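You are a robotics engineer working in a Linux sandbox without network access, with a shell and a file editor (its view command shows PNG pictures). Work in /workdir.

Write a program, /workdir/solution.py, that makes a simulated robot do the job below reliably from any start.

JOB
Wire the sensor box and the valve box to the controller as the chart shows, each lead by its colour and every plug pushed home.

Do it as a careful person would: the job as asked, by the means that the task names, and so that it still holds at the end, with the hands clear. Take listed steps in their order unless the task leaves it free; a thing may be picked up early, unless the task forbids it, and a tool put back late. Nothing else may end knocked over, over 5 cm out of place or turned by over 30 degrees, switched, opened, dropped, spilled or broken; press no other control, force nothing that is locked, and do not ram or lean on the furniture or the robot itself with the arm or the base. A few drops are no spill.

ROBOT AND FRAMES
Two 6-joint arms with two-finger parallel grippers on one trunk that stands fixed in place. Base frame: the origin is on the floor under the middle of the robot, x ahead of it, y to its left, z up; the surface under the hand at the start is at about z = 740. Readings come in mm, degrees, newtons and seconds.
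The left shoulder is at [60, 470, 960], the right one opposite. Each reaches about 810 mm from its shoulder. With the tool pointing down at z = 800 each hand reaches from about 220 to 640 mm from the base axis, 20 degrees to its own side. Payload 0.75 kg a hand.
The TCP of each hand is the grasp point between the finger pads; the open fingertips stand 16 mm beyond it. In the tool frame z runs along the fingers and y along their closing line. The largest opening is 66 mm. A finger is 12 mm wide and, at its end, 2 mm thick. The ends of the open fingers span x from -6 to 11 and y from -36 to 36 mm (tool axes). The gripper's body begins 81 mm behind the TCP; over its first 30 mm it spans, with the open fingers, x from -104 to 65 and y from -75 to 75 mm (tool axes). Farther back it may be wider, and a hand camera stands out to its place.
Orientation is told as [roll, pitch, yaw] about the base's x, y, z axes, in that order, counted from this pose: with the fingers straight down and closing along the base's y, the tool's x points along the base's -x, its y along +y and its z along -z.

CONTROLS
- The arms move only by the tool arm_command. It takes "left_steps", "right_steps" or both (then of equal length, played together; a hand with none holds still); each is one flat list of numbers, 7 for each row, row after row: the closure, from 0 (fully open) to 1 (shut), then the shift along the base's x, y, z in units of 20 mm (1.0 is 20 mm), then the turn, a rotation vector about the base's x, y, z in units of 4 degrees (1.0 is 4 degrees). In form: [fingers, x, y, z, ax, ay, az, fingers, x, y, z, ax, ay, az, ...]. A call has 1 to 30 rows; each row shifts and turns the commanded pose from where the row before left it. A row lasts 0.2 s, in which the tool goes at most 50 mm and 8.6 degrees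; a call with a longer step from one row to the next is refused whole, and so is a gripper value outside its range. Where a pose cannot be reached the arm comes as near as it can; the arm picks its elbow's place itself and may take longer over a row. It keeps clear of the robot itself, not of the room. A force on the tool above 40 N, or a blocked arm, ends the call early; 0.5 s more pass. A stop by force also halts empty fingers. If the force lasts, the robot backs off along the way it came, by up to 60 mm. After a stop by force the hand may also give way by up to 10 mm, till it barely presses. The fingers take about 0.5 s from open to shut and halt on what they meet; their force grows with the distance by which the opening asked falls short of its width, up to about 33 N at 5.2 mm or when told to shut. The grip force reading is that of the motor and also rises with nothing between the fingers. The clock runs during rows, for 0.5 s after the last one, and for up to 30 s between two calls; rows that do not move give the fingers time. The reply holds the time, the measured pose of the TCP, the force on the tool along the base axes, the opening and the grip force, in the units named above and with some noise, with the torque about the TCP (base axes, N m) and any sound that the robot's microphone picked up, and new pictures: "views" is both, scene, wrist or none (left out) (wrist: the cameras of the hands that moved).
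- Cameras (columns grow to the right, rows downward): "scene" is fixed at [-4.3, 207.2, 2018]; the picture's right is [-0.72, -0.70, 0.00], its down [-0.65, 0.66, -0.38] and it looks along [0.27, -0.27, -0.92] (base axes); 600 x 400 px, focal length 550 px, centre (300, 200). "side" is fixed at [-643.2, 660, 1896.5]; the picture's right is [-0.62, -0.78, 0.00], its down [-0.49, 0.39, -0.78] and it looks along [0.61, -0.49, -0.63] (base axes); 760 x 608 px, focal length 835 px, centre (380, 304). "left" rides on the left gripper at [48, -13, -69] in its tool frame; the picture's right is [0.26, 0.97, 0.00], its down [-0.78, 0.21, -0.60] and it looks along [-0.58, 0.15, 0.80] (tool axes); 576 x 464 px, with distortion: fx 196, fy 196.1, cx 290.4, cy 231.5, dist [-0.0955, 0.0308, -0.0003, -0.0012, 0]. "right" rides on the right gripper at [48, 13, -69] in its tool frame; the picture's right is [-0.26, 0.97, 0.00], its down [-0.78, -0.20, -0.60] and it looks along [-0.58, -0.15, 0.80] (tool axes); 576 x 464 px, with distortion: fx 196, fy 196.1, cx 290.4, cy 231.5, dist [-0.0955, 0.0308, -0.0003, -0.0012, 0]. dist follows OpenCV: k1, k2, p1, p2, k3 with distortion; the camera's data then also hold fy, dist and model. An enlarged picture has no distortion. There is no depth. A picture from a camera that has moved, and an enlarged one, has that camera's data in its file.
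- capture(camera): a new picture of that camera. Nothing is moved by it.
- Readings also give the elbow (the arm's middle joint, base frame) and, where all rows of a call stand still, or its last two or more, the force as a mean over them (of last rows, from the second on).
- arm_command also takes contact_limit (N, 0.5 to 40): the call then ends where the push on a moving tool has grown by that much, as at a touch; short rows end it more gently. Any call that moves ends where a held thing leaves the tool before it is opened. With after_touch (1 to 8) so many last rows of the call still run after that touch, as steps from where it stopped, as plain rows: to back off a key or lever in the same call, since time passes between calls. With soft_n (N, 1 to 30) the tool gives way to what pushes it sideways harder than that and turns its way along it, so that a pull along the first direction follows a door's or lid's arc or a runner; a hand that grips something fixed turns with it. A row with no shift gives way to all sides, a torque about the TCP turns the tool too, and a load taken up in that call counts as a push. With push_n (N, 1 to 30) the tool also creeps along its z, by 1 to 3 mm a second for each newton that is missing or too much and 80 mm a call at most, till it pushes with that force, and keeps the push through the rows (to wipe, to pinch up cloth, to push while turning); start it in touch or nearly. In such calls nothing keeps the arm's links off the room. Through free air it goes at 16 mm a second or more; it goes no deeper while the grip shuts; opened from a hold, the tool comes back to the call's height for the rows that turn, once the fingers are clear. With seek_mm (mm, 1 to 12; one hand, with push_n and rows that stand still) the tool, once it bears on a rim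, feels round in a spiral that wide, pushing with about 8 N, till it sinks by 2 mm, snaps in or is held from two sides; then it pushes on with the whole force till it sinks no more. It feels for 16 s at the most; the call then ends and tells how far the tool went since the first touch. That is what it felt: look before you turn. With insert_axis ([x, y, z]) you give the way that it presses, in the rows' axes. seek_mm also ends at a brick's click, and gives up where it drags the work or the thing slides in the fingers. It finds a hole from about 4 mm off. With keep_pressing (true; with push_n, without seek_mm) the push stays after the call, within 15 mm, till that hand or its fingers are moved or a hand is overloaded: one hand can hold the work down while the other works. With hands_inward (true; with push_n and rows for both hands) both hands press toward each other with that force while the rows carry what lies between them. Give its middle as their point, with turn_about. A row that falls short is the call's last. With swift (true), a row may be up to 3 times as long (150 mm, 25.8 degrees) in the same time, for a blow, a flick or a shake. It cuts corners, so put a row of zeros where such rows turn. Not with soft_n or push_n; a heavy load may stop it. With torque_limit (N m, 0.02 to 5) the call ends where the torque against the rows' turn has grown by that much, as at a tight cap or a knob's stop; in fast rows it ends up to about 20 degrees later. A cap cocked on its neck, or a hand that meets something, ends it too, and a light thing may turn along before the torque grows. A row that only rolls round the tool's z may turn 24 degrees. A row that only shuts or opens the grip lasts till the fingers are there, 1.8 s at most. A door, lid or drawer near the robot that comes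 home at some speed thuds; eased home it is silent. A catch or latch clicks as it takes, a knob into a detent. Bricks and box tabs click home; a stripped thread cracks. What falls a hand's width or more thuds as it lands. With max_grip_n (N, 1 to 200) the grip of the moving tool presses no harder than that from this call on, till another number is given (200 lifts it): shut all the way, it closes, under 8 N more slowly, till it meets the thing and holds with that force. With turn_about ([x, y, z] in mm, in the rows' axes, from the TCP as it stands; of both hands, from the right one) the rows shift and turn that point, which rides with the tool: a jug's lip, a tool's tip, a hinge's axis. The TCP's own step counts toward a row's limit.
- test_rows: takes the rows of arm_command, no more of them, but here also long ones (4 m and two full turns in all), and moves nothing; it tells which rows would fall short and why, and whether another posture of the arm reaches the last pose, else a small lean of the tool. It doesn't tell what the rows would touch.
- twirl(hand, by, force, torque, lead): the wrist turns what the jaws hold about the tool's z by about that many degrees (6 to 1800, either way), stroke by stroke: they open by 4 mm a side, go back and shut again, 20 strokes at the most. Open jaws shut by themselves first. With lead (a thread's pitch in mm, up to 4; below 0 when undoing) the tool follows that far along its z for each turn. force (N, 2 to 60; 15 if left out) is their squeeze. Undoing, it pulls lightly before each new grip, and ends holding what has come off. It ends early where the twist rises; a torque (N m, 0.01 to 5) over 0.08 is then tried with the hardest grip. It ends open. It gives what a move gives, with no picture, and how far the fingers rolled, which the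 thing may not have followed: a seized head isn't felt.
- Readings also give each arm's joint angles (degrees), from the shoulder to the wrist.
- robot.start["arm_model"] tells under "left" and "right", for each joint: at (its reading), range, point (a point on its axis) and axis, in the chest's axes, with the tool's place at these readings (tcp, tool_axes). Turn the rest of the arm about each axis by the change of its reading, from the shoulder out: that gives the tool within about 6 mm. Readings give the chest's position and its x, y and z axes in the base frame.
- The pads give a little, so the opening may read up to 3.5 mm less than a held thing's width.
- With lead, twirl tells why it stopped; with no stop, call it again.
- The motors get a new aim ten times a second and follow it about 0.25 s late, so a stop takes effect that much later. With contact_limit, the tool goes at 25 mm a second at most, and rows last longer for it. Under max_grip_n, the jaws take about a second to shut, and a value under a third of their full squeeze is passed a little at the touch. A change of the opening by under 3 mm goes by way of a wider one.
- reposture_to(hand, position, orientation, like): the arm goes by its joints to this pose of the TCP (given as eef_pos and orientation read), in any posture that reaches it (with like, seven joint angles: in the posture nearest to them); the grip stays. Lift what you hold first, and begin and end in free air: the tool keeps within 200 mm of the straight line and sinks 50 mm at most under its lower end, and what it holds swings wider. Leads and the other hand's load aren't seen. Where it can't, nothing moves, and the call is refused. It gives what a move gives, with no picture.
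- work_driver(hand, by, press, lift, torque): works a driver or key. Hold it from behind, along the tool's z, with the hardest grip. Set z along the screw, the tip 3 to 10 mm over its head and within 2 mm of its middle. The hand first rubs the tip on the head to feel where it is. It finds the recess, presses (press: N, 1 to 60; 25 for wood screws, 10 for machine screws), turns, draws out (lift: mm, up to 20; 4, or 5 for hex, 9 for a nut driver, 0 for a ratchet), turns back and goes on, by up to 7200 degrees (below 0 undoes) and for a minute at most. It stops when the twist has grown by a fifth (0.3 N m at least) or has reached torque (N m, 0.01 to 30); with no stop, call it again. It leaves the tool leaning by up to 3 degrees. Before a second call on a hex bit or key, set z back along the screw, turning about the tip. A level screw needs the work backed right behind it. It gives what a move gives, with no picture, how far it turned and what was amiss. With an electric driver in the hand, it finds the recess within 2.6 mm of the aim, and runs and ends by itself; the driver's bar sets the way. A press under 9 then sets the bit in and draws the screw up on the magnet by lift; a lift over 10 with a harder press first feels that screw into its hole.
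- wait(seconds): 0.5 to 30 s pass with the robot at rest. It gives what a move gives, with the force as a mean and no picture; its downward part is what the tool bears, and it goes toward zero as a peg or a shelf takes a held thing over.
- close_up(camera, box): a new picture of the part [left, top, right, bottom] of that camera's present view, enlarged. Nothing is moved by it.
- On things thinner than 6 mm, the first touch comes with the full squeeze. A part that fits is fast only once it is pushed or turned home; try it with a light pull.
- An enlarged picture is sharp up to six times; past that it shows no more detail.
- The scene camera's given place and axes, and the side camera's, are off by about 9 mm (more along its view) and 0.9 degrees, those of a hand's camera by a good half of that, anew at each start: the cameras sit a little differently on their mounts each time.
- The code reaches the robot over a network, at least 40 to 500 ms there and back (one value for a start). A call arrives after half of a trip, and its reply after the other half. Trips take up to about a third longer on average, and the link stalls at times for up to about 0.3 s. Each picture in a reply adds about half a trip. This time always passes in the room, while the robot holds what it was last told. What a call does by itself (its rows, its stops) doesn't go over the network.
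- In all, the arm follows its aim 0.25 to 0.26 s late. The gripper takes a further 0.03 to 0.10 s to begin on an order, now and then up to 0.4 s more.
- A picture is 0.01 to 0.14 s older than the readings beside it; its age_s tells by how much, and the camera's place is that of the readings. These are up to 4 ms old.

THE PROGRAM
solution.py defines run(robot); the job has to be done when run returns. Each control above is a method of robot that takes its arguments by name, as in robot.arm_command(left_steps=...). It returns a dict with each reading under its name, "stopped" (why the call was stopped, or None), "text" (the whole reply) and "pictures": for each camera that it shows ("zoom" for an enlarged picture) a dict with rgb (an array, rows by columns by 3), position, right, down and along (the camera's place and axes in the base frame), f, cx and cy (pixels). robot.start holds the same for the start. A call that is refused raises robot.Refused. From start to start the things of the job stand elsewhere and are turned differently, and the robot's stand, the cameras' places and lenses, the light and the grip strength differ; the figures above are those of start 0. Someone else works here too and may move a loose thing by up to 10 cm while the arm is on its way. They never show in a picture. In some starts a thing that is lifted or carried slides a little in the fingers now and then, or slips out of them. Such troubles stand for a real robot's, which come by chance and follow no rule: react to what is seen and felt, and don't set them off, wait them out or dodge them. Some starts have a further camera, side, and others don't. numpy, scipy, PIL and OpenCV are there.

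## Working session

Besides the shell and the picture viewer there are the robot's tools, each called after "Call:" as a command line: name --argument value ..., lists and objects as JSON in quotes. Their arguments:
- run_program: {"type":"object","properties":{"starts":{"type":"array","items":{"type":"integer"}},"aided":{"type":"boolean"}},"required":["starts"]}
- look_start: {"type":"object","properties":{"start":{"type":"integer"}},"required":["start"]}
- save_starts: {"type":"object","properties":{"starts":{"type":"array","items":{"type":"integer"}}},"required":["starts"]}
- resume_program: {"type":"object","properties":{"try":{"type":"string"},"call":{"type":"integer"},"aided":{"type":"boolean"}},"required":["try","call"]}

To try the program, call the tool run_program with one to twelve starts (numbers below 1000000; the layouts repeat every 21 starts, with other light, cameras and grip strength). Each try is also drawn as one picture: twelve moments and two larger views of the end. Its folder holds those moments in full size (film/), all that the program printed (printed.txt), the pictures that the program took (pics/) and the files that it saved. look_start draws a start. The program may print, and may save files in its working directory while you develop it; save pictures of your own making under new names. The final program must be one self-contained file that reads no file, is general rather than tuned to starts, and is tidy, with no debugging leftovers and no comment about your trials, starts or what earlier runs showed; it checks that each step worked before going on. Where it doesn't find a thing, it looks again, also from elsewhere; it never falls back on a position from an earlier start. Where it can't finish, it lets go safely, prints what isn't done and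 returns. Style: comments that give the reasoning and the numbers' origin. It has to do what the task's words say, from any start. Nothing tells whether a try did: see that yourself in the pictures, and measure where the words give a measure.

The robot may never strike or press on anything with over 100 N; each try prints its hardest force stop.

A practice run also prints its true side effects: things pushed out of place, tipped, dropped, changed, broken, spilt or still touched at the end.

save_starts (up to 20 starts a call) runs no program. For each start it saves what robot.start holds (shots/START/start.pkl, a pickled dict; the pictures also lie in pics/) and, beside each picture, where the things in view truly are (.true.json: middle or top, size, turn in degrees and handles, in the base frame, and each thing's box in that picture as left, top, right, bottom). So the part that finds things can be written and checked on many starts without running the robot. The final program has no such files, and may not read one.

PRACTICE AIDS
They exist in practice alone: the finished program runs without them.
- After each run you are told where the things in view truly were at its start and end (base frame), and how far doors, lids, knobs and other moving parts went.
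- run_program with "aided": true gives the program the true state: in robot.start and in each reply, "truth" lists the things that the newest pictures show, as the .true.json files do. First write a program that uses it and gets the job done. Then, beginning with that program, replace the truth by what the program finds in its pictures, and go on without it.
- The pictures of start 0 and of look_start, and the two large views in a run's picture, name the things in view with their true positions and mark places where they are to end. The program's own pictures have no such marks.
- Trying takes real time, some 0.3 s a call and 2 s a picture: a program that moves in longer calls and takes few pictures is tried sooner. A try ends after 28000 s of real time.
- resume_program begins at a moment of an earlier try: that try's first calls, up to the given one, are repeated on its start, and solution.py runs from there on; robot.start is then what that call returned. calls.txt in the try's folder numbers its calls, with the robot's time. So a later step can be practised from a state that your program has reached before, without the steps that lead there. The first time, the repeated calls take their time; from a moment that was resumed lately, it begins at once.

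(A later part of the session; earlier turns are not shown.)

```bash
cd /workdir && cat src/b_vision.py
```

```text
# ---------------------------------------------------------------- the fingers

# A fingertip in the tool frame, measured in the hand cameras' pictures: its end runs from TIP_FAR
# to TIP_NEAR (the camera's side), and the finger flares above it.
TIP_FAR, TIP_NEAR, TIP_Z, TIP_THICK = -1.6, 8.55, 16.0, 1.9


def finger_outline(opening):
    parts = []
    for side in (1, -1):
        far = np.array([TIP_FAR, side * opening / 2, TIP_Z])
        near = np.array([TIP_NEAR, side * opening / 2, TIP_Z])
        outer = near + [0, side * TIP_THICK, 0]
        parts += [Outline.line(far, far + 25 * np.array([-0.35, 0.10 * side, -1]), [-1, -side, 0], 20),
                  Outline.line(far + [0.7, 0, 0], near - [0.7, 0, 0], [0, -side, 1], 12),
                  Outline.line(outer, outer + 20 * np.array([0.19, 0.43 * side, -1]), [1, side, 0], 20)]
    return Outline.joined(parts)


def find_mount(picture, mount, opening):
    """The camera's true pose in the tool frame, from the fingertips' outline, or None."""
    outline = finger_outline(opening)
    inside, outside = (outline.points + side * unit(outline.outward) for side in (-0.8, 1.2))
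    # The mount is off by about 5 mm, more along its view: try all places within three times that.
    grid = np.mgrid[-10:10.1, -10:10.1, -20:20.1].reshape(3, -1).T @ mount[:3, :3].T
    light = cv2.GaussianBlur(np.log(picture.rgb.max(axis=2) + 10), (0, 0), 1.5)
    contrast = (picture.sample(light, picture.project(outside - grid[:, None], mount))
                - picture.sample(light, picture.project(inside - grid[:, None], mount)))
    shift = grid[np.argmax(np.clip(contrast, -0.3, 0.6).mean(axis=1))]
    x, _, _, found = fit_outline(
        picture, -picture.grey, lambda x: outline, lambda x, points: picture.project(points, nudged(mount, x)),
        [8, 8, 8, rad(0.5), rad(0.5), rad(0.5)], (8, 5, 3, 2), 12, start=np.r_[shift, 0, 0, 0])
    return nudged(mount, x) if min(half.mean() for half in np.split(found, 2)) > 0.7 else None


# ---------------------------------------------------------------- the boxes

# Sizes read off rectified pictures of the boxes' fronts. A box's frame lies on its front, in the
# middle of its sockets; x points into the box and y to the left.
TABLE = 740.0
SOCKET_Z = TABLE + 36.0
SOCKET_RADIUS = 8.5
BOX_TOPS = (58.0, 31.0, 58.0)                # with the sensor and the valve that stand on them
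BOX_DEPTH, BOX_END = 70.0, 31.0
BOX_SOCKETS = ((25.0, -25.0), (112.5, 67.5, 22.5, -22.5, -67.5, -112.5), (25.0, -25.0))
BOX_APART = 225.0                            # about this far from the controller's middle to a box's
SOCKETS = [(box, y) for box, places in enumerate(BOX_SOCKETS) for y in places]
SOCKET_NAMES = ("sensor +", "sensor SIG", "24 V", "IN 1", "IN 2", "OUT 1", "OUT 2", "0 V", "valve +", "valve -")


def find_discs(picture):
    """The middles of the dark round things, placed at the range where they would be sockets."""
    grey = cv2.GaussianBlur(picture.grey, (0, 0), 0.6)
    size = int(picture.f * 0.3) | 1
    ground = cv2.morphologyEx(grey, cv2.MORPH_CLOSE, np.ones((size, size), np.uint8))
    dark = cv2.morphologyEx((grey < 0.62 * ground).astype(np.uint8), cv2.MORPH_OPEN, np.ones((2, 2), np.uint8))
    middles = []
    for contour in cv2.findContours(np.roll(dark, (-1, -1), (0, 1)), cv2.RETR_LIST, cv2.CHAIN_APPROX_NONE)[0]:
        if not 20 <= len(contour) <= 600:
            continue
        centre, sizes, angle = cv2.fitEllipse(contour)
        if min(sizes) < 6 or max(sizes) > 2.5 * min(sizes):
            continue
        spokes = np.linspace(0, 2 * np.pi, 36, endpoint=False)
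        axes = turn(UP * rad(angle))[:2, :2]
        circle = np.c_[np.cos(spokes), np.sin(spokes)]
        pixels = centre + (circle * (np.array(sizes) + 1) / 2) @ axes.T + 0.5
        normals = unit((circle / sizes) @ axes.T)
        offsets, good = find_edges(picture, -picture.grey, pixels, normals, 2, 10)
        good &= abs(offsets) < 1.5
        if good.mean() < 0.85:
            continue
        rays = picture.rays((pixels + normals * offsets[:, None])[good])
        view = unit(rays.mean(axis=0))
        across = np.linalg.svd(view[None])[2][1:]
        centre, sizes, _ = cv2.fitEllipse((1000 * rays @ across.T).astype(np.float32))
        view = unit(view + np.array(centre) @ across / 1000)
        middles.append(picture.eye + view * 2000 * SOCKET_RADIUS / max(sizes))
    return np.array(middles).reshape(-1, 3)


class Row:
    """The three boxes: sensor, controller and valve, from left to right. `numbers` holds the
    controller's x, y, z and heading, then each end box's x, y and heading from a straight row."""

    def __init__(self, numbers):
        self.numbers = np.array(numbers, float)
        self.frame = pointing(self.numbers[:3], self.numbers[3])
        self.table = self.numbers[2] - (SOCKET_Z - TABLE)
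        ends = self.numbers[4:].reshape(2, 3)
        self.boxes = [self.frame @ pointing([x, y + (1 - box) * BOX_APART, 0], heading)
                      for box, (x, y, heading) in enumerate([ends[0], np.zeros(3), ends[1]])]
        self.sockets = np.array([self.boxes[box] @ pose(position=[0, y, 0]) for box, y in SOCKETS])
        self.middles = self.sockets[:, :3, 3]

    def depth_in(self, points):
        """How far behind the nearest box's front the points lie; below 0 before it."""
        points = np.asarray(points, float)
        local = np.array([apply(np.linalg.inv(box), points) for box in self.boxes])
        beside = np.array([abs(local[box][..., 1]) - BOX_SOCKETS[box][0] for box in range(3)])
        return np.take_along_axis(local[..., 0], np.argmin(beside, axis=0)[None], 0)[0]

    def fit(self, picture, spread):
        """Fits the camera's pose to the sockets' rims. The pose may change by spread @ x, for x of
        unit variance. Gives x, its covariance, and how much of each socket's rim was found."""
        angles = np.linspace(0, 2 * np.pi, 32, endpoint=False)
        spokes = np.c_[0 * angles, np.cos(angles), np.sin(angles)]
        outline = Outline.joined([Outline(apply(socket, SOCKET_RADIUS * spokes),
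                                          np.cross([1, 0, 0], spokes) @ socket[:3, :3].T, spokes @ socket[:3, :3].T)
                                  for socket in self.sockets])
        shown = picture.shows(picture.project(outline.points))
        if shown.sum() < 10:
            return np.zeros(6), np.eye(6), np.zeros(len(SOCKETS))
        lead = cv2.dilate(picture.mask("lead"), np.ones((3, 3)))

        def place(x, points):
            return picture.project(points, nudged(picture.pose, spread @ x))

        # Fingers and plugs hide much of the rims, so first try all shifts of up to 8 mm for the
        # one that has the most dark just inside the rims and light just outside.
        shifts = np.mgrid[0:1, -8:8.1:0.8, -8:8.1:0.8].reshape(3, -1).T @ self.frame[:3, :3].T
        inner, outer = (picture.project((outline.points + side * outline.outward)[shown] + shifts[:, None])
                        for side in (-1.2, 1.2))
        dark, light = picture.sample(picture.grey, inner), picture.sample(picture.grey, outer)
        free = picture.sample(lead, inner) + picture.sample(lead, outer) < 0.2
        contrast = (free * np.clip((light - dark) / (light + dark + 10), -0.1, 0.25)).sum(axis=1)
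        shift = shifts[np.argmax(contrast * (1 - 0.02 * np.linalg.norm(shifts, axis=1)))]
        rim = outline.points[shown][::4]
        wanted, pixel = picture.project(rim + shift), picture.f / np.linalg.norm(rim - picture.eye, axis=1).min()
        start = least_squares(lambda x: np.r_[(place(x, rim) - wanted).ravel() / pixel, x], np.zeros(6)).x
        x, covariance, _, found = fit_outline(
            picture, -picture.grey, lambda x: outline, place, np.ones(6), np.geomspace(max(1.5 * pixel, 3), 1.5, 3), 8,
            lambda inner, outer: picture.sample(lead, inner) + picture.sample(lead, outer) < 0.2, start)
        return x, covariance, found.reshape(-1, len(angles)).mean(axis=1)


def match_row(discs):
    """Tells which discs are which sockets: {socket: middle}, or None if that isn't clear."""
    # The hand's reported pose is off by up to 6 degrees, which is 50 mm at the far sockets.
    discs = discs[abs(discs[:, 2] - SOCKET_Z) < 70]
    places = np.array([y + (1 - box) * BOX_APART for box, y in SOCKETS])
    slack = np.array([4.0 if box == 1 else 16.0 for box, _ in SOCKETS])
    matches = {}
    for left in discs:
        for right in discs:
            length = np.linalg.norm(left - right)
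            count = round(length / 45)
            if not 2 <= count <= 5 or abs(length - 45 * count) > 4 or left[1] - right[1] < 0.8 * length:
                continue
            along = (left - right) / (45 * count)
            for first in range(2, 8 - count):
                misses = discs[None] - (left + (places - places[first])[:, None] * along)[:, None]
                # a disc's range is less sure than its direction
                misses = np.hypot(misses @ along, 0.4 * np.linalg.norm(np.cross(misses, along), axis=2))
                match = tuple((k, misses[k].argmin()) for k in range(len(places)) if misses[k].min() < slack[k])
                matches[match] = len(match)
    ranked = sorted(matches, key=matches.get, reverse=True)
    if not ranked or len(ranked[0]) < 5:
        return None
    if any(len(other) == len(ranked[0]) and not set(other) & set(ranked[0]) for other in ranked[1:]):
        return None
    return {socket: discs[disc] for socket, disc in ranked[0]}


# ---------------------------------------------------------------- the plugs

# A plug's frame lies in the middle of its barrel, with x toward the pin. The profile, as pairs of
# x and radius, was read off an enlarged side view: strain relief, taper, barrel, front face.
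PLUG_RADIUS = 6.38
PLUG_FRONT = 15.4
PIN_LENGTH = 14.2
PROFILE = np.array([[-27.2, 2.7], [-20.4, 3.93], [-PLUG_FRONT, PLUG_RADIUS], [PLUG_FRONT, PLUG_RADIUS], [PLUG_FRONT, 0]])


def plug_outline(eye):
    """The outline of a plug as seen from `eye`, which is given in the plug's frame."""
    far, toward = np.hypot(eye[1], eye[2]), np.arctan2(eye[2], eye[1])
    steps = np.diff(PROFILE, axis=0)
    normals = unit(np.c_[-steps[:, 1], steps[:, 0]])
    # A stretch of the profile faces the eye at angles round the axis whose cosine exceeds this.
    limits = (PROFILE[:-1, 1] - normals[:, 0] / np.maximum(normals[:, 1], 1e-6) * (eye[0] - PROFILE[:-1, 0])) / far
    parts = []
    for k, count in enumerate((4, 5, 24)):
        for side in (1, -1):
            if abs(limits[k]) < 0.97:
                angle = toward + side * np.arccos(limits[k])
                spoke = np.array([0, np.cos(angle), np.sin(angle)])
                ends = [[x, 0, 0] + radius * spoke for x, radius in PROFILE[k:k + 2]]
                parts.append(Outline.line(*ends, normals[k, 1] * spoke + [normals[k, 0], 0, 0], count))
    angles = np.linspace(0, 2 * np.pi, 36, endpoint=False)
    for k in (2, 3):                         # the barrel's rims, where one side faces the eye and one doesn't
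        angle = toward + angles[(np.cos(angles) > limits[k - 1]) != (np.cos(angles) > limits[k])]
        spokes = np.c_[0 * angle, np.cos(angle), np.sin(angle)]
        outward = normals[k - 1] + normals[k]
        parts.append(Outline([PROFILE[k, 0], 0, 0] + PROFILE[k, 1] * spokes, np.cross([1, 0, 0], spokes),
                             outward[1] * spokes + [outward[0], 0, 0]))
    return Outline.joined(parts)


class Plug:
    """A plug as one picture showed it. Of its outline, `sides` is the share found on the worse of
    the barrel's sides, and `front` and `back` count the points found on its rim and its taper."""

    def __init__(self, frame, outline, found):
        self.frame, self.edges = frame, int(found.sum())
        x = outline.points[:, 0]
        barrel = np.flatnonzero((x > PROFILE[2, 0] + 0.1) & (x < PLUG_FRONT - 0.1))
        self.sides = min(half.mean() for half in np.split(found[barrel], 2)) if len(barrel) else 0.0
        self.front = int(found[x > PLUG_FRONT - 0.1].sum())
        self.back = int(found[x < PROFILE[2, 0] + 0.1].sum())

    @property
    def middle(self):
        return self.frame[:3, 3]


def fit_plug(picture, colour, frame, prior, reaches):
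    """Fits a plug near `frame`. prior: its sureness along x, y, z and about y and z of that frame."""
    def at(x):
        return frame @ pose(turn([0, x[3], x[4]]), x[:3])

    def accept(inner, outer):
        own = picture.mask(colour)
        return (picture.sample(own, inner) > 0.5) & (picture.sample(own, outer) < 0.5)

    x, _, outline, found = fit_outline(
        picture, picture.strength(colour), lambda x: plug_outline(apply(np.linalg.inv(at(x)), picture.eye)),
        lambda x, points: picture.project(apply(at(x), points)), prior, reaches, 8, accept)
    return Plug(at(x), outline, found)


def plug_likeness(picture, colour, middles, axes):
    """How well plugs with these middles and axes explain the picture's patch of the colour, up to 1.
    Where a finger or another lead may hide them, the picture counts for little either way."""
    inside = np.array([(x, y) for x in np.linspace(-14, 14, 7) for y in (-4.7, 0, 4.7)]
                      + [(-18, 2.7), (-18, -2.7), (-22, 0), (-25, 0), (-28, 0), (-30, 0)])
    outside = np.array([(x, y) for x in np.linspace(-13, 13, 4) for y in (-9, 9)]
                       + [(x, y) for x in (-23, -26, -29) for y in (-5.8, 5.8)])
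    ahead = np.array([(x, y) for x in (2, 5) for y in (-3.5, 0, 3.5)])
    views = unit(middles - picture.eye)
    across = unit(np.cross(views, axes))
    # Seen aslant, the front rim bulges forward.
    cosine = np.minimum(abs((views * axes).sum(1)), 0.9)
    bulge = PLUG_FRONT + PLUG_RADIUS * cosine / np.sqrt(1 - cosine ** 2)

    def pixels(spots, shift=0.0):
        along = spots[None, :, :1] + np.reshape(shift, (-1, 1, 1))
        return picture.project(middles[:, None] + along * axes[:, None] + spots[None, :, 1:] * across[:, None])

    own = picture.mask(colour)
    hidden = np.clip(picture.mask("lead") + picture.mask("black") - own, 0, 1)
    spots = pixels(inside)
    score = np.where(picture.shows(spots), picture.sample(own + 0.55 * hidden, spots), 0.5).mean(1)
    return (score - 0.6 * picture.sample(own, pixels(outside)).mean(1)
            - 0.3 * picture.sample(own, pixels(ahead, bulge)).mean(1))


def find_plugs(picture, colour, table, wanted):
    """All plugs of the colour that lie on the table where wanted(points) allows them."""
    own = cv2.morphologyEx(picture.mask(colour).astype(np.uint8), cv2.MORPH_CLOSE, np.ones((3, 3), np.uint8))
    thickness = cv2.distanceTransform(own, cv2.DIST_L2, 5)
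    ridge = np.argwhere((thickness > 1.4) & (thickness >= cv2.dilate(thickness, np.ones((3, 3))) - 0.01))[:, ::-1]
    if not len(ridge):
        return []
    level = table + 6.0
    spots = picture.on_level(ridge, level)
    scale = np.linalg.norm(spots - picture.eye, axis=1) * ((picture.rays(ridge) @ picture.pose[:3, 2]) / picture.f)
    radii = thickness[ridge[:, 1], ridge[:, 0]] * scale
    # A cable's radius is 1.9 mm, so what is twice as thick may be a plug.
    order = [k for k in np.argsort(-radii) if 3.4 < radii[k] < 14]
    order = [k for k, allowed in zip(order, wanted(spots[order])) if allowed] if order else []
    headings, shifts, sideways = np.mgrid[0:2 * np.pi:rad(7.5), -12:12.1:2, -1.5:1.6:1.5].reshape(3, -1)
    axes = np.c_[np.cos(headings), np.sin(headings), 0 * headings]
    tried, plugs = [], []
    for k in order:
        if any(np.linalg.norm(spots[k] - spot) < 9 for spot in tried) or len(tried) > 14:
            continue
        tried.append(spots[k])
        middles = spots[k] + shifts[:, None] * axes + sideways[:, None] * np.cross(UP, axes)
        scores = plug_likeness(picture, colour, middles, axes)
        best = np.argmax(scores)
        if scores[best] < 0.6:
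            continue
        frame = pointing(middles[best], headings[best])
        reach = max(2.0, 1.5 / scale[k])
        plug = fit_plug(picture, colour, frame, [8, 8, 6, rad(3), rad(10)], np.geomspace(reach, 1.5, 4))
        plug.likeness = plug_likeness(picture, colour, plug.middle[None], plug.frame[None, :3, 0])[0]
        if plug.likeness > 0.7 and plug.sides > 0.25 and plug.front + plug.back >= 5:
            plugs.append(plug)
    plugs.sort(key=lambda plug: -plug.likeness - 0.2 * plug.sides)
    return [plug for k, plug in enumerate(plugs)
            if all(np.linalg.norm(np.cross(unit(better.middle - picture.eye), plug.middle - picture.eye)) > 10
                   for better in plugs[:k])]


def find_held(picture, colour, expected):
    """The plug between the fingers, which may have slid or tipped there, or None."""
    along, up, tip = np.mgrid[-14:14.1:2, -6:8.1:2, -rad(48):rad(49):rad(6)].reshape(3, -1)
    middles = apply(expected, np.c_[along, 0 * up, up])
    axes = np.c_[np.cos(tip), 0 * tip, np.sin(tip)] @ expected[:3, :3].T
    likely = np.argsort(-plug_likeness(picture, colour, middles, axes))[:12:3]
    guesses = [expected] + [expected @ pointing([along[k], 0, up[k]], 0, tip[k]) for k in likely]
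    pixel = picture.f / np.linalg.norm(expected[:3, 3] - picture.eye)
    # The flat fingers keep the plug in their middle plane.
    plugs = [fit_plug(picture, colour, guess, [5, 0.3, 4, rad(12), rad(1.5)], np.geomspace(2 * pixel, 2, 5))
             for guess in guesses]
    best = max(plugs, key=lambda plug: plug.edges + 2 * (plug is plugs[0]))
    note('held', [(p.edges, p.front, p.back) for p in plugs])
    return best if best.front >= 4 and best.back >= 8 else None


def find_gap(picture, colour, socket):
    """How far the front of a plug in this socket stands off the box, or None if none is seen."""
    pixel = picture.f / np.linalg.norm(socket[:3, 3] - picture.eye)
    plugs = [fit_plug(picture, colour, socket @ pose(position=[-PLUG_FRONT - gap, 0, 0]),
                      [3, 0.4, 0.4, rad(2), rad(2)], np.geomspace(max(1.5 * pixel, 2), 1.5, 4)) for gap in (0, 4, 8, 12)]
    best = max(plugs, key=lambda plug: plug.edges)
    gap = -apply(np.linalg.inv(socket), best.middle)[0] - PLUG_FRONT
    note('gap', colour, gap, best.edges, best.sides, best.front, best.back)
    return gap if best.edges >= 25 and best.front + best.back >= 8 and gap < PIN_LENGTH else None


# ---------------------------------------------------------------- the cables

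CABLE_RADIUS = 2.0


def find_cables(picture, colour, plug):
    """Points on the cables round a lying plug, in its frame. A cable may hang in the air, so its
    range is told by its thickness, to about 4 mm."""
    # Off its axis the picture stretches what it shows, so it is redrawn as if aimed at the plug.
    view = unit(plug.middle - picture.eye)
    step, across = 0.002, np.linalg.svd(view[None])[2][1:]
    rays = view + np.moveaxis(np.mgrid[-0.5:0.5:step, -0.5:0.5:step], 0, -1) @ across
    pixels = picture.project(picture.eye + 100 * rays)
    to_plug = np.linalg.inv(plug.frame)
    eye, block, points = apply(to_plug, picture.eye), np.ones((3, 3)), []
    for kind in HUES:
        own = ((picture.sample(picture.mask(kind), pixels) > 0.5) & picture.shows(pixels)).astype(np.uint8)
        thickness = cv2.distanceTransform(cv2.morphologyEx(own, cv2.MORPH_CLOSE, block), cv2.DIST_L2, 0)
        ridge = (thickness > 4) & (thickness > cv2.dilate(thickness, block) - 0.3)
        count, total, squares = (cv2.GaussianBlur(ridge * thickness ** power, (0, 0), 10)[ridge] for power in range(3))
        ways = rays[ridge] @ to_plug[:3, :3].T
        ranges = CABLE_RADIUS / (step * total / count) * np.sqrt(np.linalg.norm(ways, axis=1))
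        to_table = (eye[2] + PLUG_RADIUS - CABLE_RADIUS) / np.maximum(-ways[:, 2], 1e-3)
        # What seems far under the table is a sliver of a cable; what is too high, or tapers, is a plug.
        found = eye + ways * np.minimum(ranges, to_table)[:, None]
        keep = (ranges < 1.2 * to_table) & (found[:, 2] < 45) & (squares * count < 1.01 * total ** 2)
        if kind == colour:                   # not the plug itself, nor its own tail
            level = eye + ways * (eye[2] / np.maximum(-ways[:, 2:], 1e-3))
            keep &= (abs(level[:, 1]) > PLUG_RADIUS + 1) | (level[:, 0] > PLUG_FRONT + 10)
        points.append(found[keep])
    return np.concatenate(points)


# ---------------------------------------------------------------- the chart

def read_chart(pictures, row):
    """The two sockets that each colour joins, or None if the pictures don't show all of it.

    The chart has a dot for each socket, in the sockets' order, and each lead is a U under them."""
    # It leans back behind the boxes. On a plane about there, 1 mm a pixel, it appears upright.
    up, left = np.mgrid[290:20:-1.0, 550:-550:-1.0]
    plane = apply(row.frame, np.stack([110 + 0.57 * up, left, 0.82 * up - (SOCKET_Z - TABLE)], -1))
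    layers = {kind: np.zeros(up.shape, np.float32) for kind in (*HUES, "light")}
    for picture in pictures:
        pixels = picture.project(plane)
        shown = picture.shows(pixels)
        for kind, layer in layers.items():
            image = picture.rgb.max(axis=2) if kind == "light" else picture.mask(kind)
            layer[shown] = picture.sample(image, pixels[shown])
    paper = cv2.morphologyEx(layers["light"], cv2.MORPH_CLOSE, np.ones((31, 31)))
    dark = cv2.GaussianBlur(1 - layers["light"] / (paper + 1), (0, 0), 2.5)
    ends = {}
    for colour in HUES:
        line = layers[colour] > 0.5
        # Closing bridges the places where one line crosses another.
        count, labels = cv2.connectedComponents(cv2.morphologyEx(line.astype(np.uint8), cv2.MORPH_CLOSE, np.ones((17, 17))))
        for label in sorted(range(1, count), key=lambda label: -(labels == label).sum()):
            spots = np.argwhere(line & (labels == label))
            (top, first), (bottom, last) = spots.min(axis=0), spots.max(axis=0)
            if last - first < 30 or bottom - top < 25 or len(spots) > 0.6 * (last - first) * (bottom - top):
                continue
            legs = [spots[side * (spots[:, 1] - (first + last) / 2) >= 0] for side in (-1, 1)]
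            tips = [leg[leg[:, 0] < leg[:, 0].min() + 4].mean(axis=0) for leg in legs]
            if all(map_coordinates(dark, [[tip[0] - 5], [tip[1]]], order=1, mode="nearest")[0] > 0.25 for tip in tips):
                ends[colour] = tips
                break
    note('chart', ends)
    if len(ends) < len(HUES):
        return None
    # The dots without a line are the dark places on the straight line through the lines' ends.
    tips = np.concatenate(list(ends.values()))
    columns = np.arange(tips[:, 1].min(), tips[:, 1].max())
    rows = np.polyval(np.polyfit(tips[:, 1], tips[:, 0], 1), columns) - 2
    darkness = map_coordinates(dark, [rows, columns], order=1, mode="nearest")
    dots = list(tips[:, 1])
    for k in np.argsort(-darkness):
        if darkness[k] > 0.42 and min(abs(columns[k] - dot) for dot in dots) > 15:
            dots.append(columns[k])
    note('dots', np.sort(dots), darkness[np.clip(np.array(dots) - columns[0], 0, len(columns) - 1).astype(int)])
    if len(dots) != len(SOCKETS):
        return None
    return {colour: tuple(sorted(dots).index(tip[1]) for tip in pair) for colour, pair in ends.items()}
```

```bash
cd /workdir && ls runs | tail -8; for s in 7 8; do echo "=== $s"; grep -v -E "^\[[0-9]+\] (held|tip|adjust|sight|chart|dots|steps|hover|down|grip|slip) " runs/012_start$s/log.txt | cut -c1-190 | head -120; done
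```

```text
011_start1
011_start13
011_start3
011_start7
012_start13
012_start3
012_start7
012_start8
=== 7
[29] wiring {'red': (0, 2), 'yellow': (1, 4), 'green': (5, 8), 'blue': (7, 9)}
[32] over right {'yellow': [(440.0, 254.0, -19, 85), (457.0, 312.0, -17, 79)], 'green': [(437.0, 75.0, 10, 90), (447.0, 16.0, 10, 88)], 'blue': [(446.0, -64.0, 0, 89), (446.0, -124.0, -1, 89
[36] over left {'red': [(312.0, 379.0, 31, 87), (342.0, 328.0, 30, 87)], 'yellow': [(439.0, 252.0, -16, 89), (456.0, 310.0, -17, 89)], 'green': [(447.0, 15.0, 8, 87), (437.0, 75.0, 8, 87)], 
[36] STEP red 0 left [311.92 379.11 746.83] 20.00
[38] way down 376 ((0.0), 0, 0) plain 0.00
[47] enter [ 3.83  0.66 -0.79] [(490, 390, 775, -1, 1), (385, 294, 746, -34, 0)]
[48] push 14 [14.77  0.8  -1.39] snap 10.90 [(501, 390, 776, -1, 0), (387, 291, 746, -40, 0)]
[53] over left {'red': [(384.0, 293.0, -40, 85)], 'yellow': [(439.0, 252.0, -16, 89), (456.0, 310.0, -17, 87)], 'green': [(447.0, 16.0, 8, 87), (437.0, 75.0, 8, 87)], 'blue': [(446.0, -64.0,
[53] STEP yellow 1 left [456.09 310.24 746.83] 15.00
[55] way down 69 ((0.0), 0, 0) plain 0.00
[63] enter [ 3.47  0.42 -0.98] [(490, 340, 775, -1, 1), (443, 251, 746, -16, 0)]
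[64] push 14 [14.48  0.48 -1.64] snap 10.90 [(501, 340, 776, -1, 0), (443, 251, 746, -16, 0)]
[69] over left {'red': [(393.0, 288.0, -53, 84)], 'yellow': [(439.0, 252.0, -16, 89)], 'green': [(447.0, 16.0, 8, 87), (437.0, 75.0, 8, 87)], 'blue': [(446.0, -64.0, -2, 78), (446.0, -124.0,
[69] STEP yellow 4 left [439.37 252.35 746.83] 15.00
[71] way down 138 ((0.0), 0, 0) plain 0.00
[92] enter [ 0.92 -2.55  0.18] [(501, 340, 776, 0, 0), (487, 159, 777, -1, 4)]
[97] enter [ 1.05 -1.92  0.11] [(501, 340, 776, 0, 0), (487, 160, 777, -1, 4)]
[100] push 14 [ 5.97 -6.28  0.16] None 10.90 [(501, 340, 776, 0, 0), (489, 156, 778, -1, 21)]
[106] put down [431.24 172.36 758.5 ] 1.55
[109] SETBACK
[112] over left {'red': [(429.0, 256.0, -47, 87)], 'yellow': [(470.0, 172.0, -38, 88)], 'green': [(447.0, 16.0, 8, 87), (437.0, 75.0, 8, 87)], 'blue': [(446.0, -64.0, -2, 84), (446.0, -124.0
[112] STEP yellow 4 left [470.11 171.56 746.83] 20.00
[114] way down 0 ((0.0), 0, 0) plain 0.00
[125] enter [ 0.99 -2.67  0.83] [(501, 340, 776, 0, 0), (487, 160, 777, -1, 1)]
[134] enter [ 0.94 -3.05  1.6 ] [(501, 340, 776, 0, 0), (487, 159, 778, -1, 1)]
[139] enter [ 3.59  0.53 -1.01] [(501, 340, 776, 0, 0), (489, 163, 775, 0, 1)]
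[140] push 14 [14.78  0.5  -1.31] snap 10.80 [(501, 340, 776, 0, 0), (501, 163, 776, -1, 0)]
[145] over left {'red': [(432.0, 254.0, -43, 87)], 'green': [(447.0, 16.0, 8, 87), (437.0, 75.0, 8, 87)], 'blue': [(446.0, -64.0, -1, 87), (446.0, -124.0, -1, 89)]}
[145] STEP green 5 left [436.52  74.99 746.83] 25.00
[147] way down 0 ((0.0), 0, 0) plain 0.00
[159] enter [-0.03 -2.74 -1.25] [(487, 114, 775, 0, 0), (453, 18, 746, -9, 0)]
[162] enter [ 0.21 -3.08  1.02] [(487, 114, 778, 1, 1), (453, 18, 746, -11, 0)]
[171] enter [ 0.5  -1.7  -0.68] [(487, 115, 776, 1, 1), (453, 19, 746, -12, 0)]
[174] push 14 [ 5.29 -4.64  6.11] None 11.30 [(487, 112, 784, 5, -7), (453, 19, 746, -13, 0)]
[182] enter [-0.13 -2.53  0.91] [(487, 114, 778, 2, 0), (453, 19, 746, -14, 0)]
[193] enter [-0.14 -2.28  0.49] [(487, 114, 777, 0, 5), (453, 19, 746, -14, 0)]
[196] enter [-0.26 -3.89  0.25] [(487, 112, 777, 0, 5), (453, 19, 746, -14, 0)]
[201] push 14 [ 3.97 -4.88 -1.04] None 11.00 [(489, 112, 776, -1, 24), (453, 19, 746, -15, 0)]
[206] put down [428.9  115.   758.95] 0.70
[209] SETBACK
[212] over left {'red': [(432.0, 254.0, -44, 87)], 'green': [(449.0, 20.0, -17, 90), (429.0, 114.0, 0, 89)], 'blue': [(446.0, -64.0, -2, 87), (446.0, -124.0, -1, 89)]}
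[212] STEP green 5 left [428.68 113.94 746.83] 25.00
[214] way down 47 ((0.0), 0, 0) plain 0.00
[229] enter [ 0.22 -2.98 -0.16] [(487, 114, 776, -1, 1), (453, 19, 746, -15, 0)]
[236] enter [ 0.42 -2.94 -0.7 ] [(487, 115, 776, -1, 1), (453, 19, 746, -15, 0)]
[241] enter [ 0.27 -2.9  -0.49] [(487, 114, 776, -1, 1), (453, 19, 746, -16, 0)]
[244] push 14 [8.15 0.6  2.41] None 11.00 [(494, 118, 780, -2, -9), (453, 19, 746, -18, 0)]
[246] push 18 [ 9.9   0.22 -2.06] None 11.10 [(495, 118, 780, -3, -10), (454, 19, 746, -19, 0)]
[264] enter [-0.17 -2.7   0.58] [(487, 115, 777, 0, 1), (454, 20, 746, -22, 0)]
[267] enter [ 1.93 -0.99 -0.53] [(489, 117, 776, 0, 1), (454, 20, 746, -22, 0)]
[274] enter [ 2.18 -0.81 -0.83] [(489, 117, 776, 0, 0), (454, 20, 746, -22, 0)]
[277] push 14 [ 8.16 -1.19  2.56] None 10.90 [(494, 118, 781, -1, -10), (454, 20, 746, -22, 0)]
[279] push 18 [ 8.95 -0.06 -1.76] None 11.00 [(495, 118, 781, -2, -11), (454, 20, 746, -22, 0)]
[294] enter [ 2.12 -1.81 -0.36] [(491, 117, 776, 1, 0), (454, 20, 746, -25, 0)]
[299] enter [ 2.46 -2.05 -0.31] [(491, 117, 776, 1, 0), (454, 20, 746, -25, 0)]
[302] enter [ 2.23 -1.96 -0.  ] [(490, 117, 776, 1, -1), (454, 20, 746, -25, 0)]
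[307] push 14 [12.3  -2.14 -1.91] snap 11.00 [(500, 117, 775, 2, 1), (454, 20, 746, -24, 0)]
[312] over left {'red': [(431.0, 254.0, -44, 87)], 'green': [(450.0, 21.0, -25, 87)], 'blue': [(446.0, -64.0, -2, 87), (446.0, -124.0, -1, 89)]}
[312] STEP blue 9 right [ 445.78 -124.03  746.83] 25.00
[315] way down 0 ((0.0), 0, 0) plain 0.00
[326] enter [2.36 0.38 0.01] [(451, -64, 746, -1, 0), (490, -110, 775, 0, 2)]
[335] enter [2.37 0.42 0.06] [(451, -64, 746, -1, 0), (490, -110, 775, 0, 1)]
[338] enter [2.29 0.49 0.1 ] [(451, -64, 746, -1, 0), (490, -110, 775, -1, 2)]
[345] push 14 [12.39  0.94 -0.5 ] snap 10.80 [(451, -64, 746, -1, 0), (500, -110, 776, -1, 0)]
[350] over right {'red': [(432.0, 256.0, -38, 82)], 'green': [(451.0, 21.0, -24, 89)], 'blue': [(447.0, -64.0, -1, 89)]}
[350] STEP green 8 left [450.54  21.03 746.83] 25.00
[350] ASIDE blue [446.95 -64.37 746.83] 1.02
[352] way down 109 ((0.0), 0, 0) plain 0.00
[355] put down [369.97  15.7  758.79] -0.05
[358] SETBACK
[361] over right {'red': [(433.0, 257.0, -38, 84)], 'green': [(451.0, 21.0, -27, 88)], 'blue': [(377.0, 17.0, 47, 85)]}
[361] STEP green 8 left [451.04  21.49 746.83] 25.00
[364] way down 0 ((0.0), 0, 0) plain 0.00
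[379] enter [-0.17 -5.5   3.4 ] [(500, 117, 776, 1, 0), (487, -65, 779, -1, 1)]
[392] enter [-0.51 -4.31  2.73] [(500, 117, 776, 1, 0), (487, -64, 778, 0, 0)]
[395] push 14 [22.18  1.24 14.18] None 10.90 [(500, 117, 776, 1, 0), (502, -58, 791, 0, -51)]
[404] enter [ 5.43 -0.2   1.38] [(500, 117, 776, 1, 0), (486, -61, 776, 0, -48)]
[405] push 14 [ 22.61 -13.85  -6.94] None 10.80 [(500, 117, 776, 1, 0), (502, -72, 771, -3, -56)]
[412] put down [428.78 -18.49 758.95] 1.74
[415] SETBACK
[418] over left {'red': [(431.0, 254.0, -43, 87)], 'green': [(422.0, -10.0, -41, 80)], 'blue': [(377.0, 17.0, 47, 85)]}
[418] STEP blue 7 left [376.75  16.67 746.83] 25.00
[420] way down 330 ((0.18333333333333335), -8, 14) plain 0.63
[432] SETBACK
[435] over left {'red': [(431.0, 254.0, -43, 87)], 'green': [(423.0, -10.0, -41, 64)]}
[435] STEP green 8 left [422.68  -9.76 746.83] 25.00
[437] way down 57 ((0.0), 0, 0) plain 0.00
[468] push 14 [6.49 0.26 4.78] None 11.10 [(500, 117, 776, 1, 0), (492, -58, 781, -1, -10)]
[480] enter [ 3.9  -3.18  2.45] [(500, 117, 776, 1, 0), (490, -64, 776, 2, -28)]
[481] push 14 [23.17 -8.    1.46] None 11.10 [(500, 117, 776, 1, 0), (505, -68, 775, -2, -65)]
[505] enter [ 5.22 -2.22  3.22] [(500, 117, 776, 1, 0), (488, -63, 775, -1, -59)]
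[506] push 14 [22.56 -5.34  0.08] None 11.10 [(500, 117, 776, 1, 0), (504, -64, 774, -4, -65)]
[510] STOPPED stopped in row 6 (left hand): the force on the tool passed its limit at 40 N (the readings
[512] STOPPED stopped in row 4 (left hand): the force on the tool passed its limit at 52 N (the readings
[517] put down [368.77 -29.71 758.95] -0.05
[520] SETBACK
[523] over left {'red': [(431.0, 254.0, -44, 87)]}
[523] STEP red 2 left [431.45 254.18 746.83] 15.00
[525] way down 0 ((0.0), 0, 0) plain 0.00
[542] enter [ 2.29 -2.92 -0.7 ] [(501, 390, 776, 0, 0), (490, 249, 782, -8, 26)]
[547] enter [ 2.55 -0.6   0.11] [(501, 390, 776, 0, 0), (490, 250, 782, -8, 26)]
[554] enter [ 2.5  -1.89 -0.93] [(501, 390, 776, 0, 0), (490, 249, 781, -8, 26)]
[557] push 14 [  8.76 -12.75   2.88] None 10.80 [(501, 390, 776, 0, 0), (494, 240, 786, -10, 41)]
[564] enter [ 5.27 -0.01  0.18] [(501, 390, 776, 0, 0), (490, 251, 783, -8, 42)]
[565] push 14 [ 22.8   -5.69 -11.19] None 10.80 [(501, 390, 776, 0, 0), (505, 247, 773, -9, 70)]
[578] enter [ 6.15 -0.8   1.92] [(501, 390, 776, 0, 0), (488, 251, 786, -8, 71)]
[579] push 14 [23.5  -3.48  1.9 ] None 10.90 [(501, 390, 776, 0, 0), (505, 248, 787, -7, 72)]
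[591] enter [ 5.79 -1.14  2.21] [(501, 390, 776, 0, 0), (488, 251, 786, -8, 74)]
[592] push 14 [22.79 -3.08 10.26] None 10.80 [(501, 390, 776, 0, 0), (505, 249, 796, -10, 70)]
[596] put down [401.32 254.21 758.5 ] 9.45
[599] SETBACK
[602] over left {'red': [(413.0, 243.0, -19, 87)]}
[602] STEP red 2 left [412.8  243.18 746.83] 15.00
[604] way down 466 ((0.0), 0, 0) plain 0.00
[611] put down [401.31 243.19 758.5 ] 0.82
[614] SETBACK
[617] over left {'red': [(405.0, 237.0, -19, 87)]}
[617] STEP red 2 left [404.81 236.59 746.83] 15.00
[619] way down 472 ((0.0), 0, 0) plain 0.00
[628] enter [ 3.95  0.18 -1.22] [(501, 390, 776, 0, 0), (489, 253, 775, -4, 2)]
=== 8
[29] wiring {'red': (0, 2), 'yellow': (1, 4), 'green': (5, 8), 'blue': (7, 9)}
[32] over right {'red': [(476.0, 184.0, 30, 67)], 'yellow': [(493.0, 110.0, -36, 80), (471.0, 72.0, -73, 76)], 'green': [(438.0, -68.0, -14, 89), (453.0, -10.0, -14, 87)], 'blue': [(338.0, -
[36] over left {'red': [(433.0, 230.0, 36, 63), (476.0, 183.0, 30, 61)], 'yellow': [(472.0, 70.0, -75, 79), (492.0, 109.0, -39, 77)], 'green': [(438.0, -69.0, -14, 90), (452.0, -10.0, -14, 8
[36] STEP green 8 right [437.89 -69.01 743.53] 25.00
[39] way down 0 ((0.0), 0, 0) plain 0.00
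[53] enter [ 3.46 -0.67 -0.93] [(453, -17, 746, 46, 0), (489, -210, 775, 0, 1)]
[54] push 14 [15.16 -0.47 -2.45] snap 11.30 [(453, -18, 746, 48, 0), (500, -210, 776, 0, 1)]
[59] over right {'red': [(476.0, 184.0, 30, 55), (433.0, 230.0, 36, 63)], 'yellow': [(493.0, 110.0, -36, 82), (471.0, 72.0, -76, 77)], 'green': [(455.0, -24.0, 47, 88)], 'blue': [(338.0, -18
[59] STEP green 5 right [454.92 -23.78 743.53] 25.00
[61] way down 0 ((0.0), 0, 0) plain 0.00
[79] enter [ 1.48  1.74 -1.15] [(488, -31, 775, -1, 2), (500, -210, 776, 0, 0)]
[92] push 14 [ 2.95  5.03 -1.2 ] None 10.90 [(487, -29, 777, 3, 11), (500, -210, 776, 0, 0)]
[99] put down [433.93 -43.49 755.65] -1.03
[102] SETBACK
[105] over right {'red': [(476.0, 184.0, 30, 67), (433.0, 230.0, 36, 63)], 'yellow': [(493.0, 110.0, -36, 82), (471.0, 73.0, -76, 74)], 'green': [(452.0, -36.0, 34, 88)], 'blue': [(334.0, -1
[105] STEP blue 7 right [ 333.7  -197.55  743.53] 15.00
[107] way down 352 ((0.0), 0, 0) plain 0.00
[130] enter [ 3.7  -0.02 -0.5 ] [(491, -122, 775, 0, 3), (386, -230, 746, -43, 0)]
[131] push 14 [11.63  0.38 -2.17] None 11.20 [(497, -123, 775, 0, 2), (387, -230, 746, -46, 0)]
[158] push 14 [11.28 -0.24  0.4 ] None 11.10 [(497, -122, 777, 0, -2), (387, -231, 746, -47, 0)]
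[160] STOPPED stopped in row 4 (right hand): the held thing left the tool; the commanded pose is now the
[166] SETBACK
[169] over right {'red': [(476.0, 184.0, 30, 69), (433.0, 230.0, 36, 63)], 'yellow': [(493.0, 110.0, -36, 80), (472.0, 72.0, -74, 77)], 'green': [(503.0, 20.0, 59, 89)], 'blue': [(387.0, -23
[169] STEP green 5 None [502.82  19.68 743.53] None
[169] ASIDE green [502.82  19.68 743.53] inf
[169] SETBACK
[172] over right {'red': [(476.0, 184.0, 30, 64), (433.0, 230.0, 36, 63)], 'yellow': [(493.0, 110.0, -36, 81), (472.0, 73.0, -74, 76)], 'green': [(503.0, 20.0, 60, 89)], 'blue': [(387.0, -23
[172] STEP blue 9 right [ 387.31 -236.37  743.53] 25.00
[174] way down 0 ((0.0), 0, 0) plain 0.00
[183] enter [ 4.17 -0.28 -0.56] [(495, -123, 775, 0, 1), (491, -260, 775, 0, 2)]
[184] push 14 [13.94  0.04 -2.1 ] snap 11.10 [(495, -123, 775, 0, 1), (500, -260, 776, 0, 0)]
[189] over right {'red': [(477.0, 184.0, 30, 67), (433.0, 230.0, 36, 63)], 'yellow': [(493.0, 110.0, -36, 82), (471.0, 73.0, -75, 77)], 'green': [(503.0, 20.0, 60, 89)]}
[189] STEP green 5 None [502.76  19.67 743.53] None
[189] ASIDE green [502.76  19.67 743.53] inf
[189] SETBACK
[192] over right {'red': [(477.0, 184.0, 30, 67), (433.0, 230.0, 36, 63)], 'yellow': [(493.0, 110.0, -36, 79), (472.0, 72.0, -74, 76)], 'green': [(503.0, 20.0, 60, 89)]}
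[192] STEP yellow 1 left [492.79 109.94 743.53] 25.00
[192] ASIDE red [476.55 184.   743.53] 0.94
[195] way down 549 ((0.31666666666666665), 24, 14) plain 1.00
[207] put down [407.16 104.96 755.49] -0.80
[210] SETBACK
[213] over left {'red': [(431.0, 230.0, 29, 90), (408.0, 102.0, -2, 88)], 'yellow': [(471.0, 92.0, 24, 89), (465.0, 48.0, -12, 89)], 'green': [(503.0, 19.0, 56, 82)]}
[213] STEP red 0 left [431.1  229.6  743.53] 25.00
[215] way down 0 ((0.0), 0, 0) plain 0.00
[233] enter [ 1.05 -1.83 -1.46] [(487, 238, 776, -2, 5), (413, 106, 746, -38, 0)]
[236] enter [ 1.14 -1.82 -1.24] [(487, 238, 776, -2, 5), (413, 106, 746, -38, 0)]
[239] enter [ 0.78 -2.59 -1.4 ] [(487, 237, 776, -2, 6), (413, 106, 746, -39, 0)]
[242] push 14 [ 4.96 -8.76  0.44] None 11.20 [(489, 231, 779, -2, 21), (413, 106, 746, -39, 0)]
[245] put down [437.74 229.51 755.65] 0.46
[248] SETBACK
[251] over left {'red': [(442.0, 230.0, -3, 89), (417.0, 102.0, -41, 86)], 'yellow': [(471.0, 92.0, 24, 89), (465.0, 48.0, -12, 89)], 'green': [(503.0, 19.0, 56, 82)]}
[251] STEP yellow 1 left [470.92  92.06 743.53] 25.00
[253] way down 70 ((0.0), 0, 0) plain 0.00
[263] enter [ 2.92 -0.32  0.26] [(489, 190, 775, 180, 1), (438, 106, 749, 100, -10)]
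[274] enter [ 3.49 -0.21  0.19] [(490, 190, 775, 180, 2), (438, 106, 749, 99, -10)]
[275] push 14 [14.44 -0.58 -1.  ] snap 11.00 [(500, 190, 776, 181, 1), (440, 105, 749, 92, -11)]
[280] over left {'red': [(442.0, 230.0, -3, 87), (417.0, 102.0, -41, 85)], 'yellow': [(448.0, 100.0, -97, 73)], 'green': [(503.0, 19.0, 57, 84)]}
[280] STEP red 0 left [441.72 230.13 743.53] 25.00
[282] way down 516 ((0.18333333333333332), 0, 22) plain 1.00
[304] enter [ 4.55 -0.22  0.16] [(490, 240, 775, 0, 1), (413, 106, 746, -37, 0)]
[305] push 14 [14.96 -0.29 -0.87] snap 11.10 [(501, 240, 776, 1, 0), (414, 106, 746, -40, 0)]
[310] over left {'red': [(418.0, 102.0, -42, 86)], 'yellow': [(451.0, 71.0, -76, 75)], 'green': [(503.0, 19.0, 57, 82)]}
[310] STEP red 2 left [417.66 101.58 743.53] 20.00
[312] way down 469 ((0.0), 0, 0) plain 0.00
[326] enter [ 4.27 -0.59  0.03] [(501, 240, 776, 0, 0), (490, 102, 775, 0, 1)]
[327] push 14 [14.52 -1.1  -0.76] snap 10.90 [(501, 240, 776, 0, 0), (500, 102, 776, 0, 1)]
[332] over left {'yellow': [(452.0, 72.0, -74, 71)], 'green': [(503.0, 19.0, 56, 85)]}
[332] STEP green 5 None [502.99  19.03 743.53] None
[332] ASIDE green [502.99  19.03 743.53] inf
[332] SETBACK
[335] over left {'yellow': [(452.0, 72.0, -74, 70)], 'green': [(503.0, 19.0, 57, 84)]}
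[335] STEP green 5 None [503.04  18.89 743.53] None
[335] ASIDE green [503.04  18.89 743.53] inf
[335] SETBACK
[338] over left {'yellow': [(453.0, 72.0, -74, 70)], 'green': [(503.0, 19.0, 56, 83)]}
[338] STEP green 5 None [503.04  18.91 743.53] None
[338] ASIDE green [503.04  18.91 743.53] inf
[338] SETBACK
[341] over left {'yellow': [(453.0, 72.0, -74, 72)], 'green': [(503.0, 19.0, 56, 83)]}
[341] STEP green 5 None [503.07  18.94 743.53] None
[341] ASIDE green [503.07  18.94 743.53] inf
[341] SETBACK
[344] over left {'yellow': [(453.0, 72.0, -74, 70)], 'green': [(503.0, 19.0, 58, 80)]}
[344] STEP green 5 None [503.11  19.01 743.53] None
[344] ASIDE green [503.11  19.01 743.53] inf
[344] SETBACK
[347] over left {'yellow': [(453.0, 72.0, -74, 72)], 'green': [(503.0, 19.0, 57, 84)]}
[347] STEP green 5 None [503.03  18.95 743.53] None
[347] ASIDE green [503.03  18.95 743.53] inf
[347] SETBACK
[350] over left {'yellow': [(453.0, 72.0, -74, 70)], 'green': [(503.0, 19.0, 58, 84)]}
[350] STEP yellow 4 left [452.96  72.28 743.53] 25.00
[352] way down 373 ((0.11666666666666667), 0, -14) plain 0.00
[369] enter [ 5.42 -0.42  1.62] [(500, 190, 776, 180, 1), (486, 12, 767, 182, 1)]
[370] push 14 [24.83  1.99  5.53] None 11.00 [(500, 190, 776, 180, 1), (497, 17, 780, 142, -55)]
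[396] push 14 [24.98 -8.4  12.64] None 11.00 [(500, 190, 776, 181, 0), (498, 6, 787, 143, -55)]
[402] put down [434.71  12.53 755.65] -0.62
[405] SETBACK
[408] over left {'yellow': [(437.0, 49.0, -73, 82)], 'green': [(500.0, 22.0, 59, 82)]}
[408] STEP yellow 4 left [436.79  49.42 743.53] 25.00
[414] way down 433 ((0.06666666666666667), 8, 0) plain 1.00
[439] enter [ 6.46 -1.56  2.05] [(500, 190, 776, 181, 0), (487, 10, 769, 181, 2)]
[440] push 14 [18.47 -8.13 15.47] None 11.10 [(500, 190, 776, 181, 0), (493, 5, 784, 143, -42)]
[449] enter [ 6.93 -0.45  4.95] [(500, 190, 776, 181, 0), (488, 12, 779, 149, -39)]
[450] push 14 [22.06 -8.54  5.83] None 11.10 [(500, 190, 776, 181, 0), (504, 6, 782, 136, -71)]
[456] put down [434.67   9.45 755.65] 0.42
[459] SETBACK
[462] over left {'yellow': [(439.0, 14.0, -2, 89)], 'green': [(506.0, 37.0, 67, 80)]}
[462] STEP yellow 4 left [438.9   13.99 743.53] 25.00
[464] way down 186 ((0.0), 0, 0) plain 0.00
[481] enter [ 5.13 -0.47  1.21] [(500, 190, 776, 181, 0), (486, 13, 768, -1, 2)]
[482] push 14 [27.97  3.66 10.82] None 11.30 [(500, 190, 776, 180, 0), (502, 19, 781, 43, -65)]
[488] put down [434.73  14.04 755.65] -0.53
[491] SETBACK
[494] over left {'yellow': [(422.0, 16.0, -7, 89)], 'green': [(504.0, 39.0, 66, 80)]}
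[494] STEP yellow 4 left [422.15  16.3  743.53] 25.00
[496] way down 66 ((0.11666666666666667), 0, -14) plain 1.00
[507] SETBACK
[510] over left {'yellow': [(427.0, 40.0, -19, 54)], 'green': [(504.0, 39.0, 64, 81)]}
[510] STEP yellow 4 left [427.02  40.42 743.53] 25.00
```

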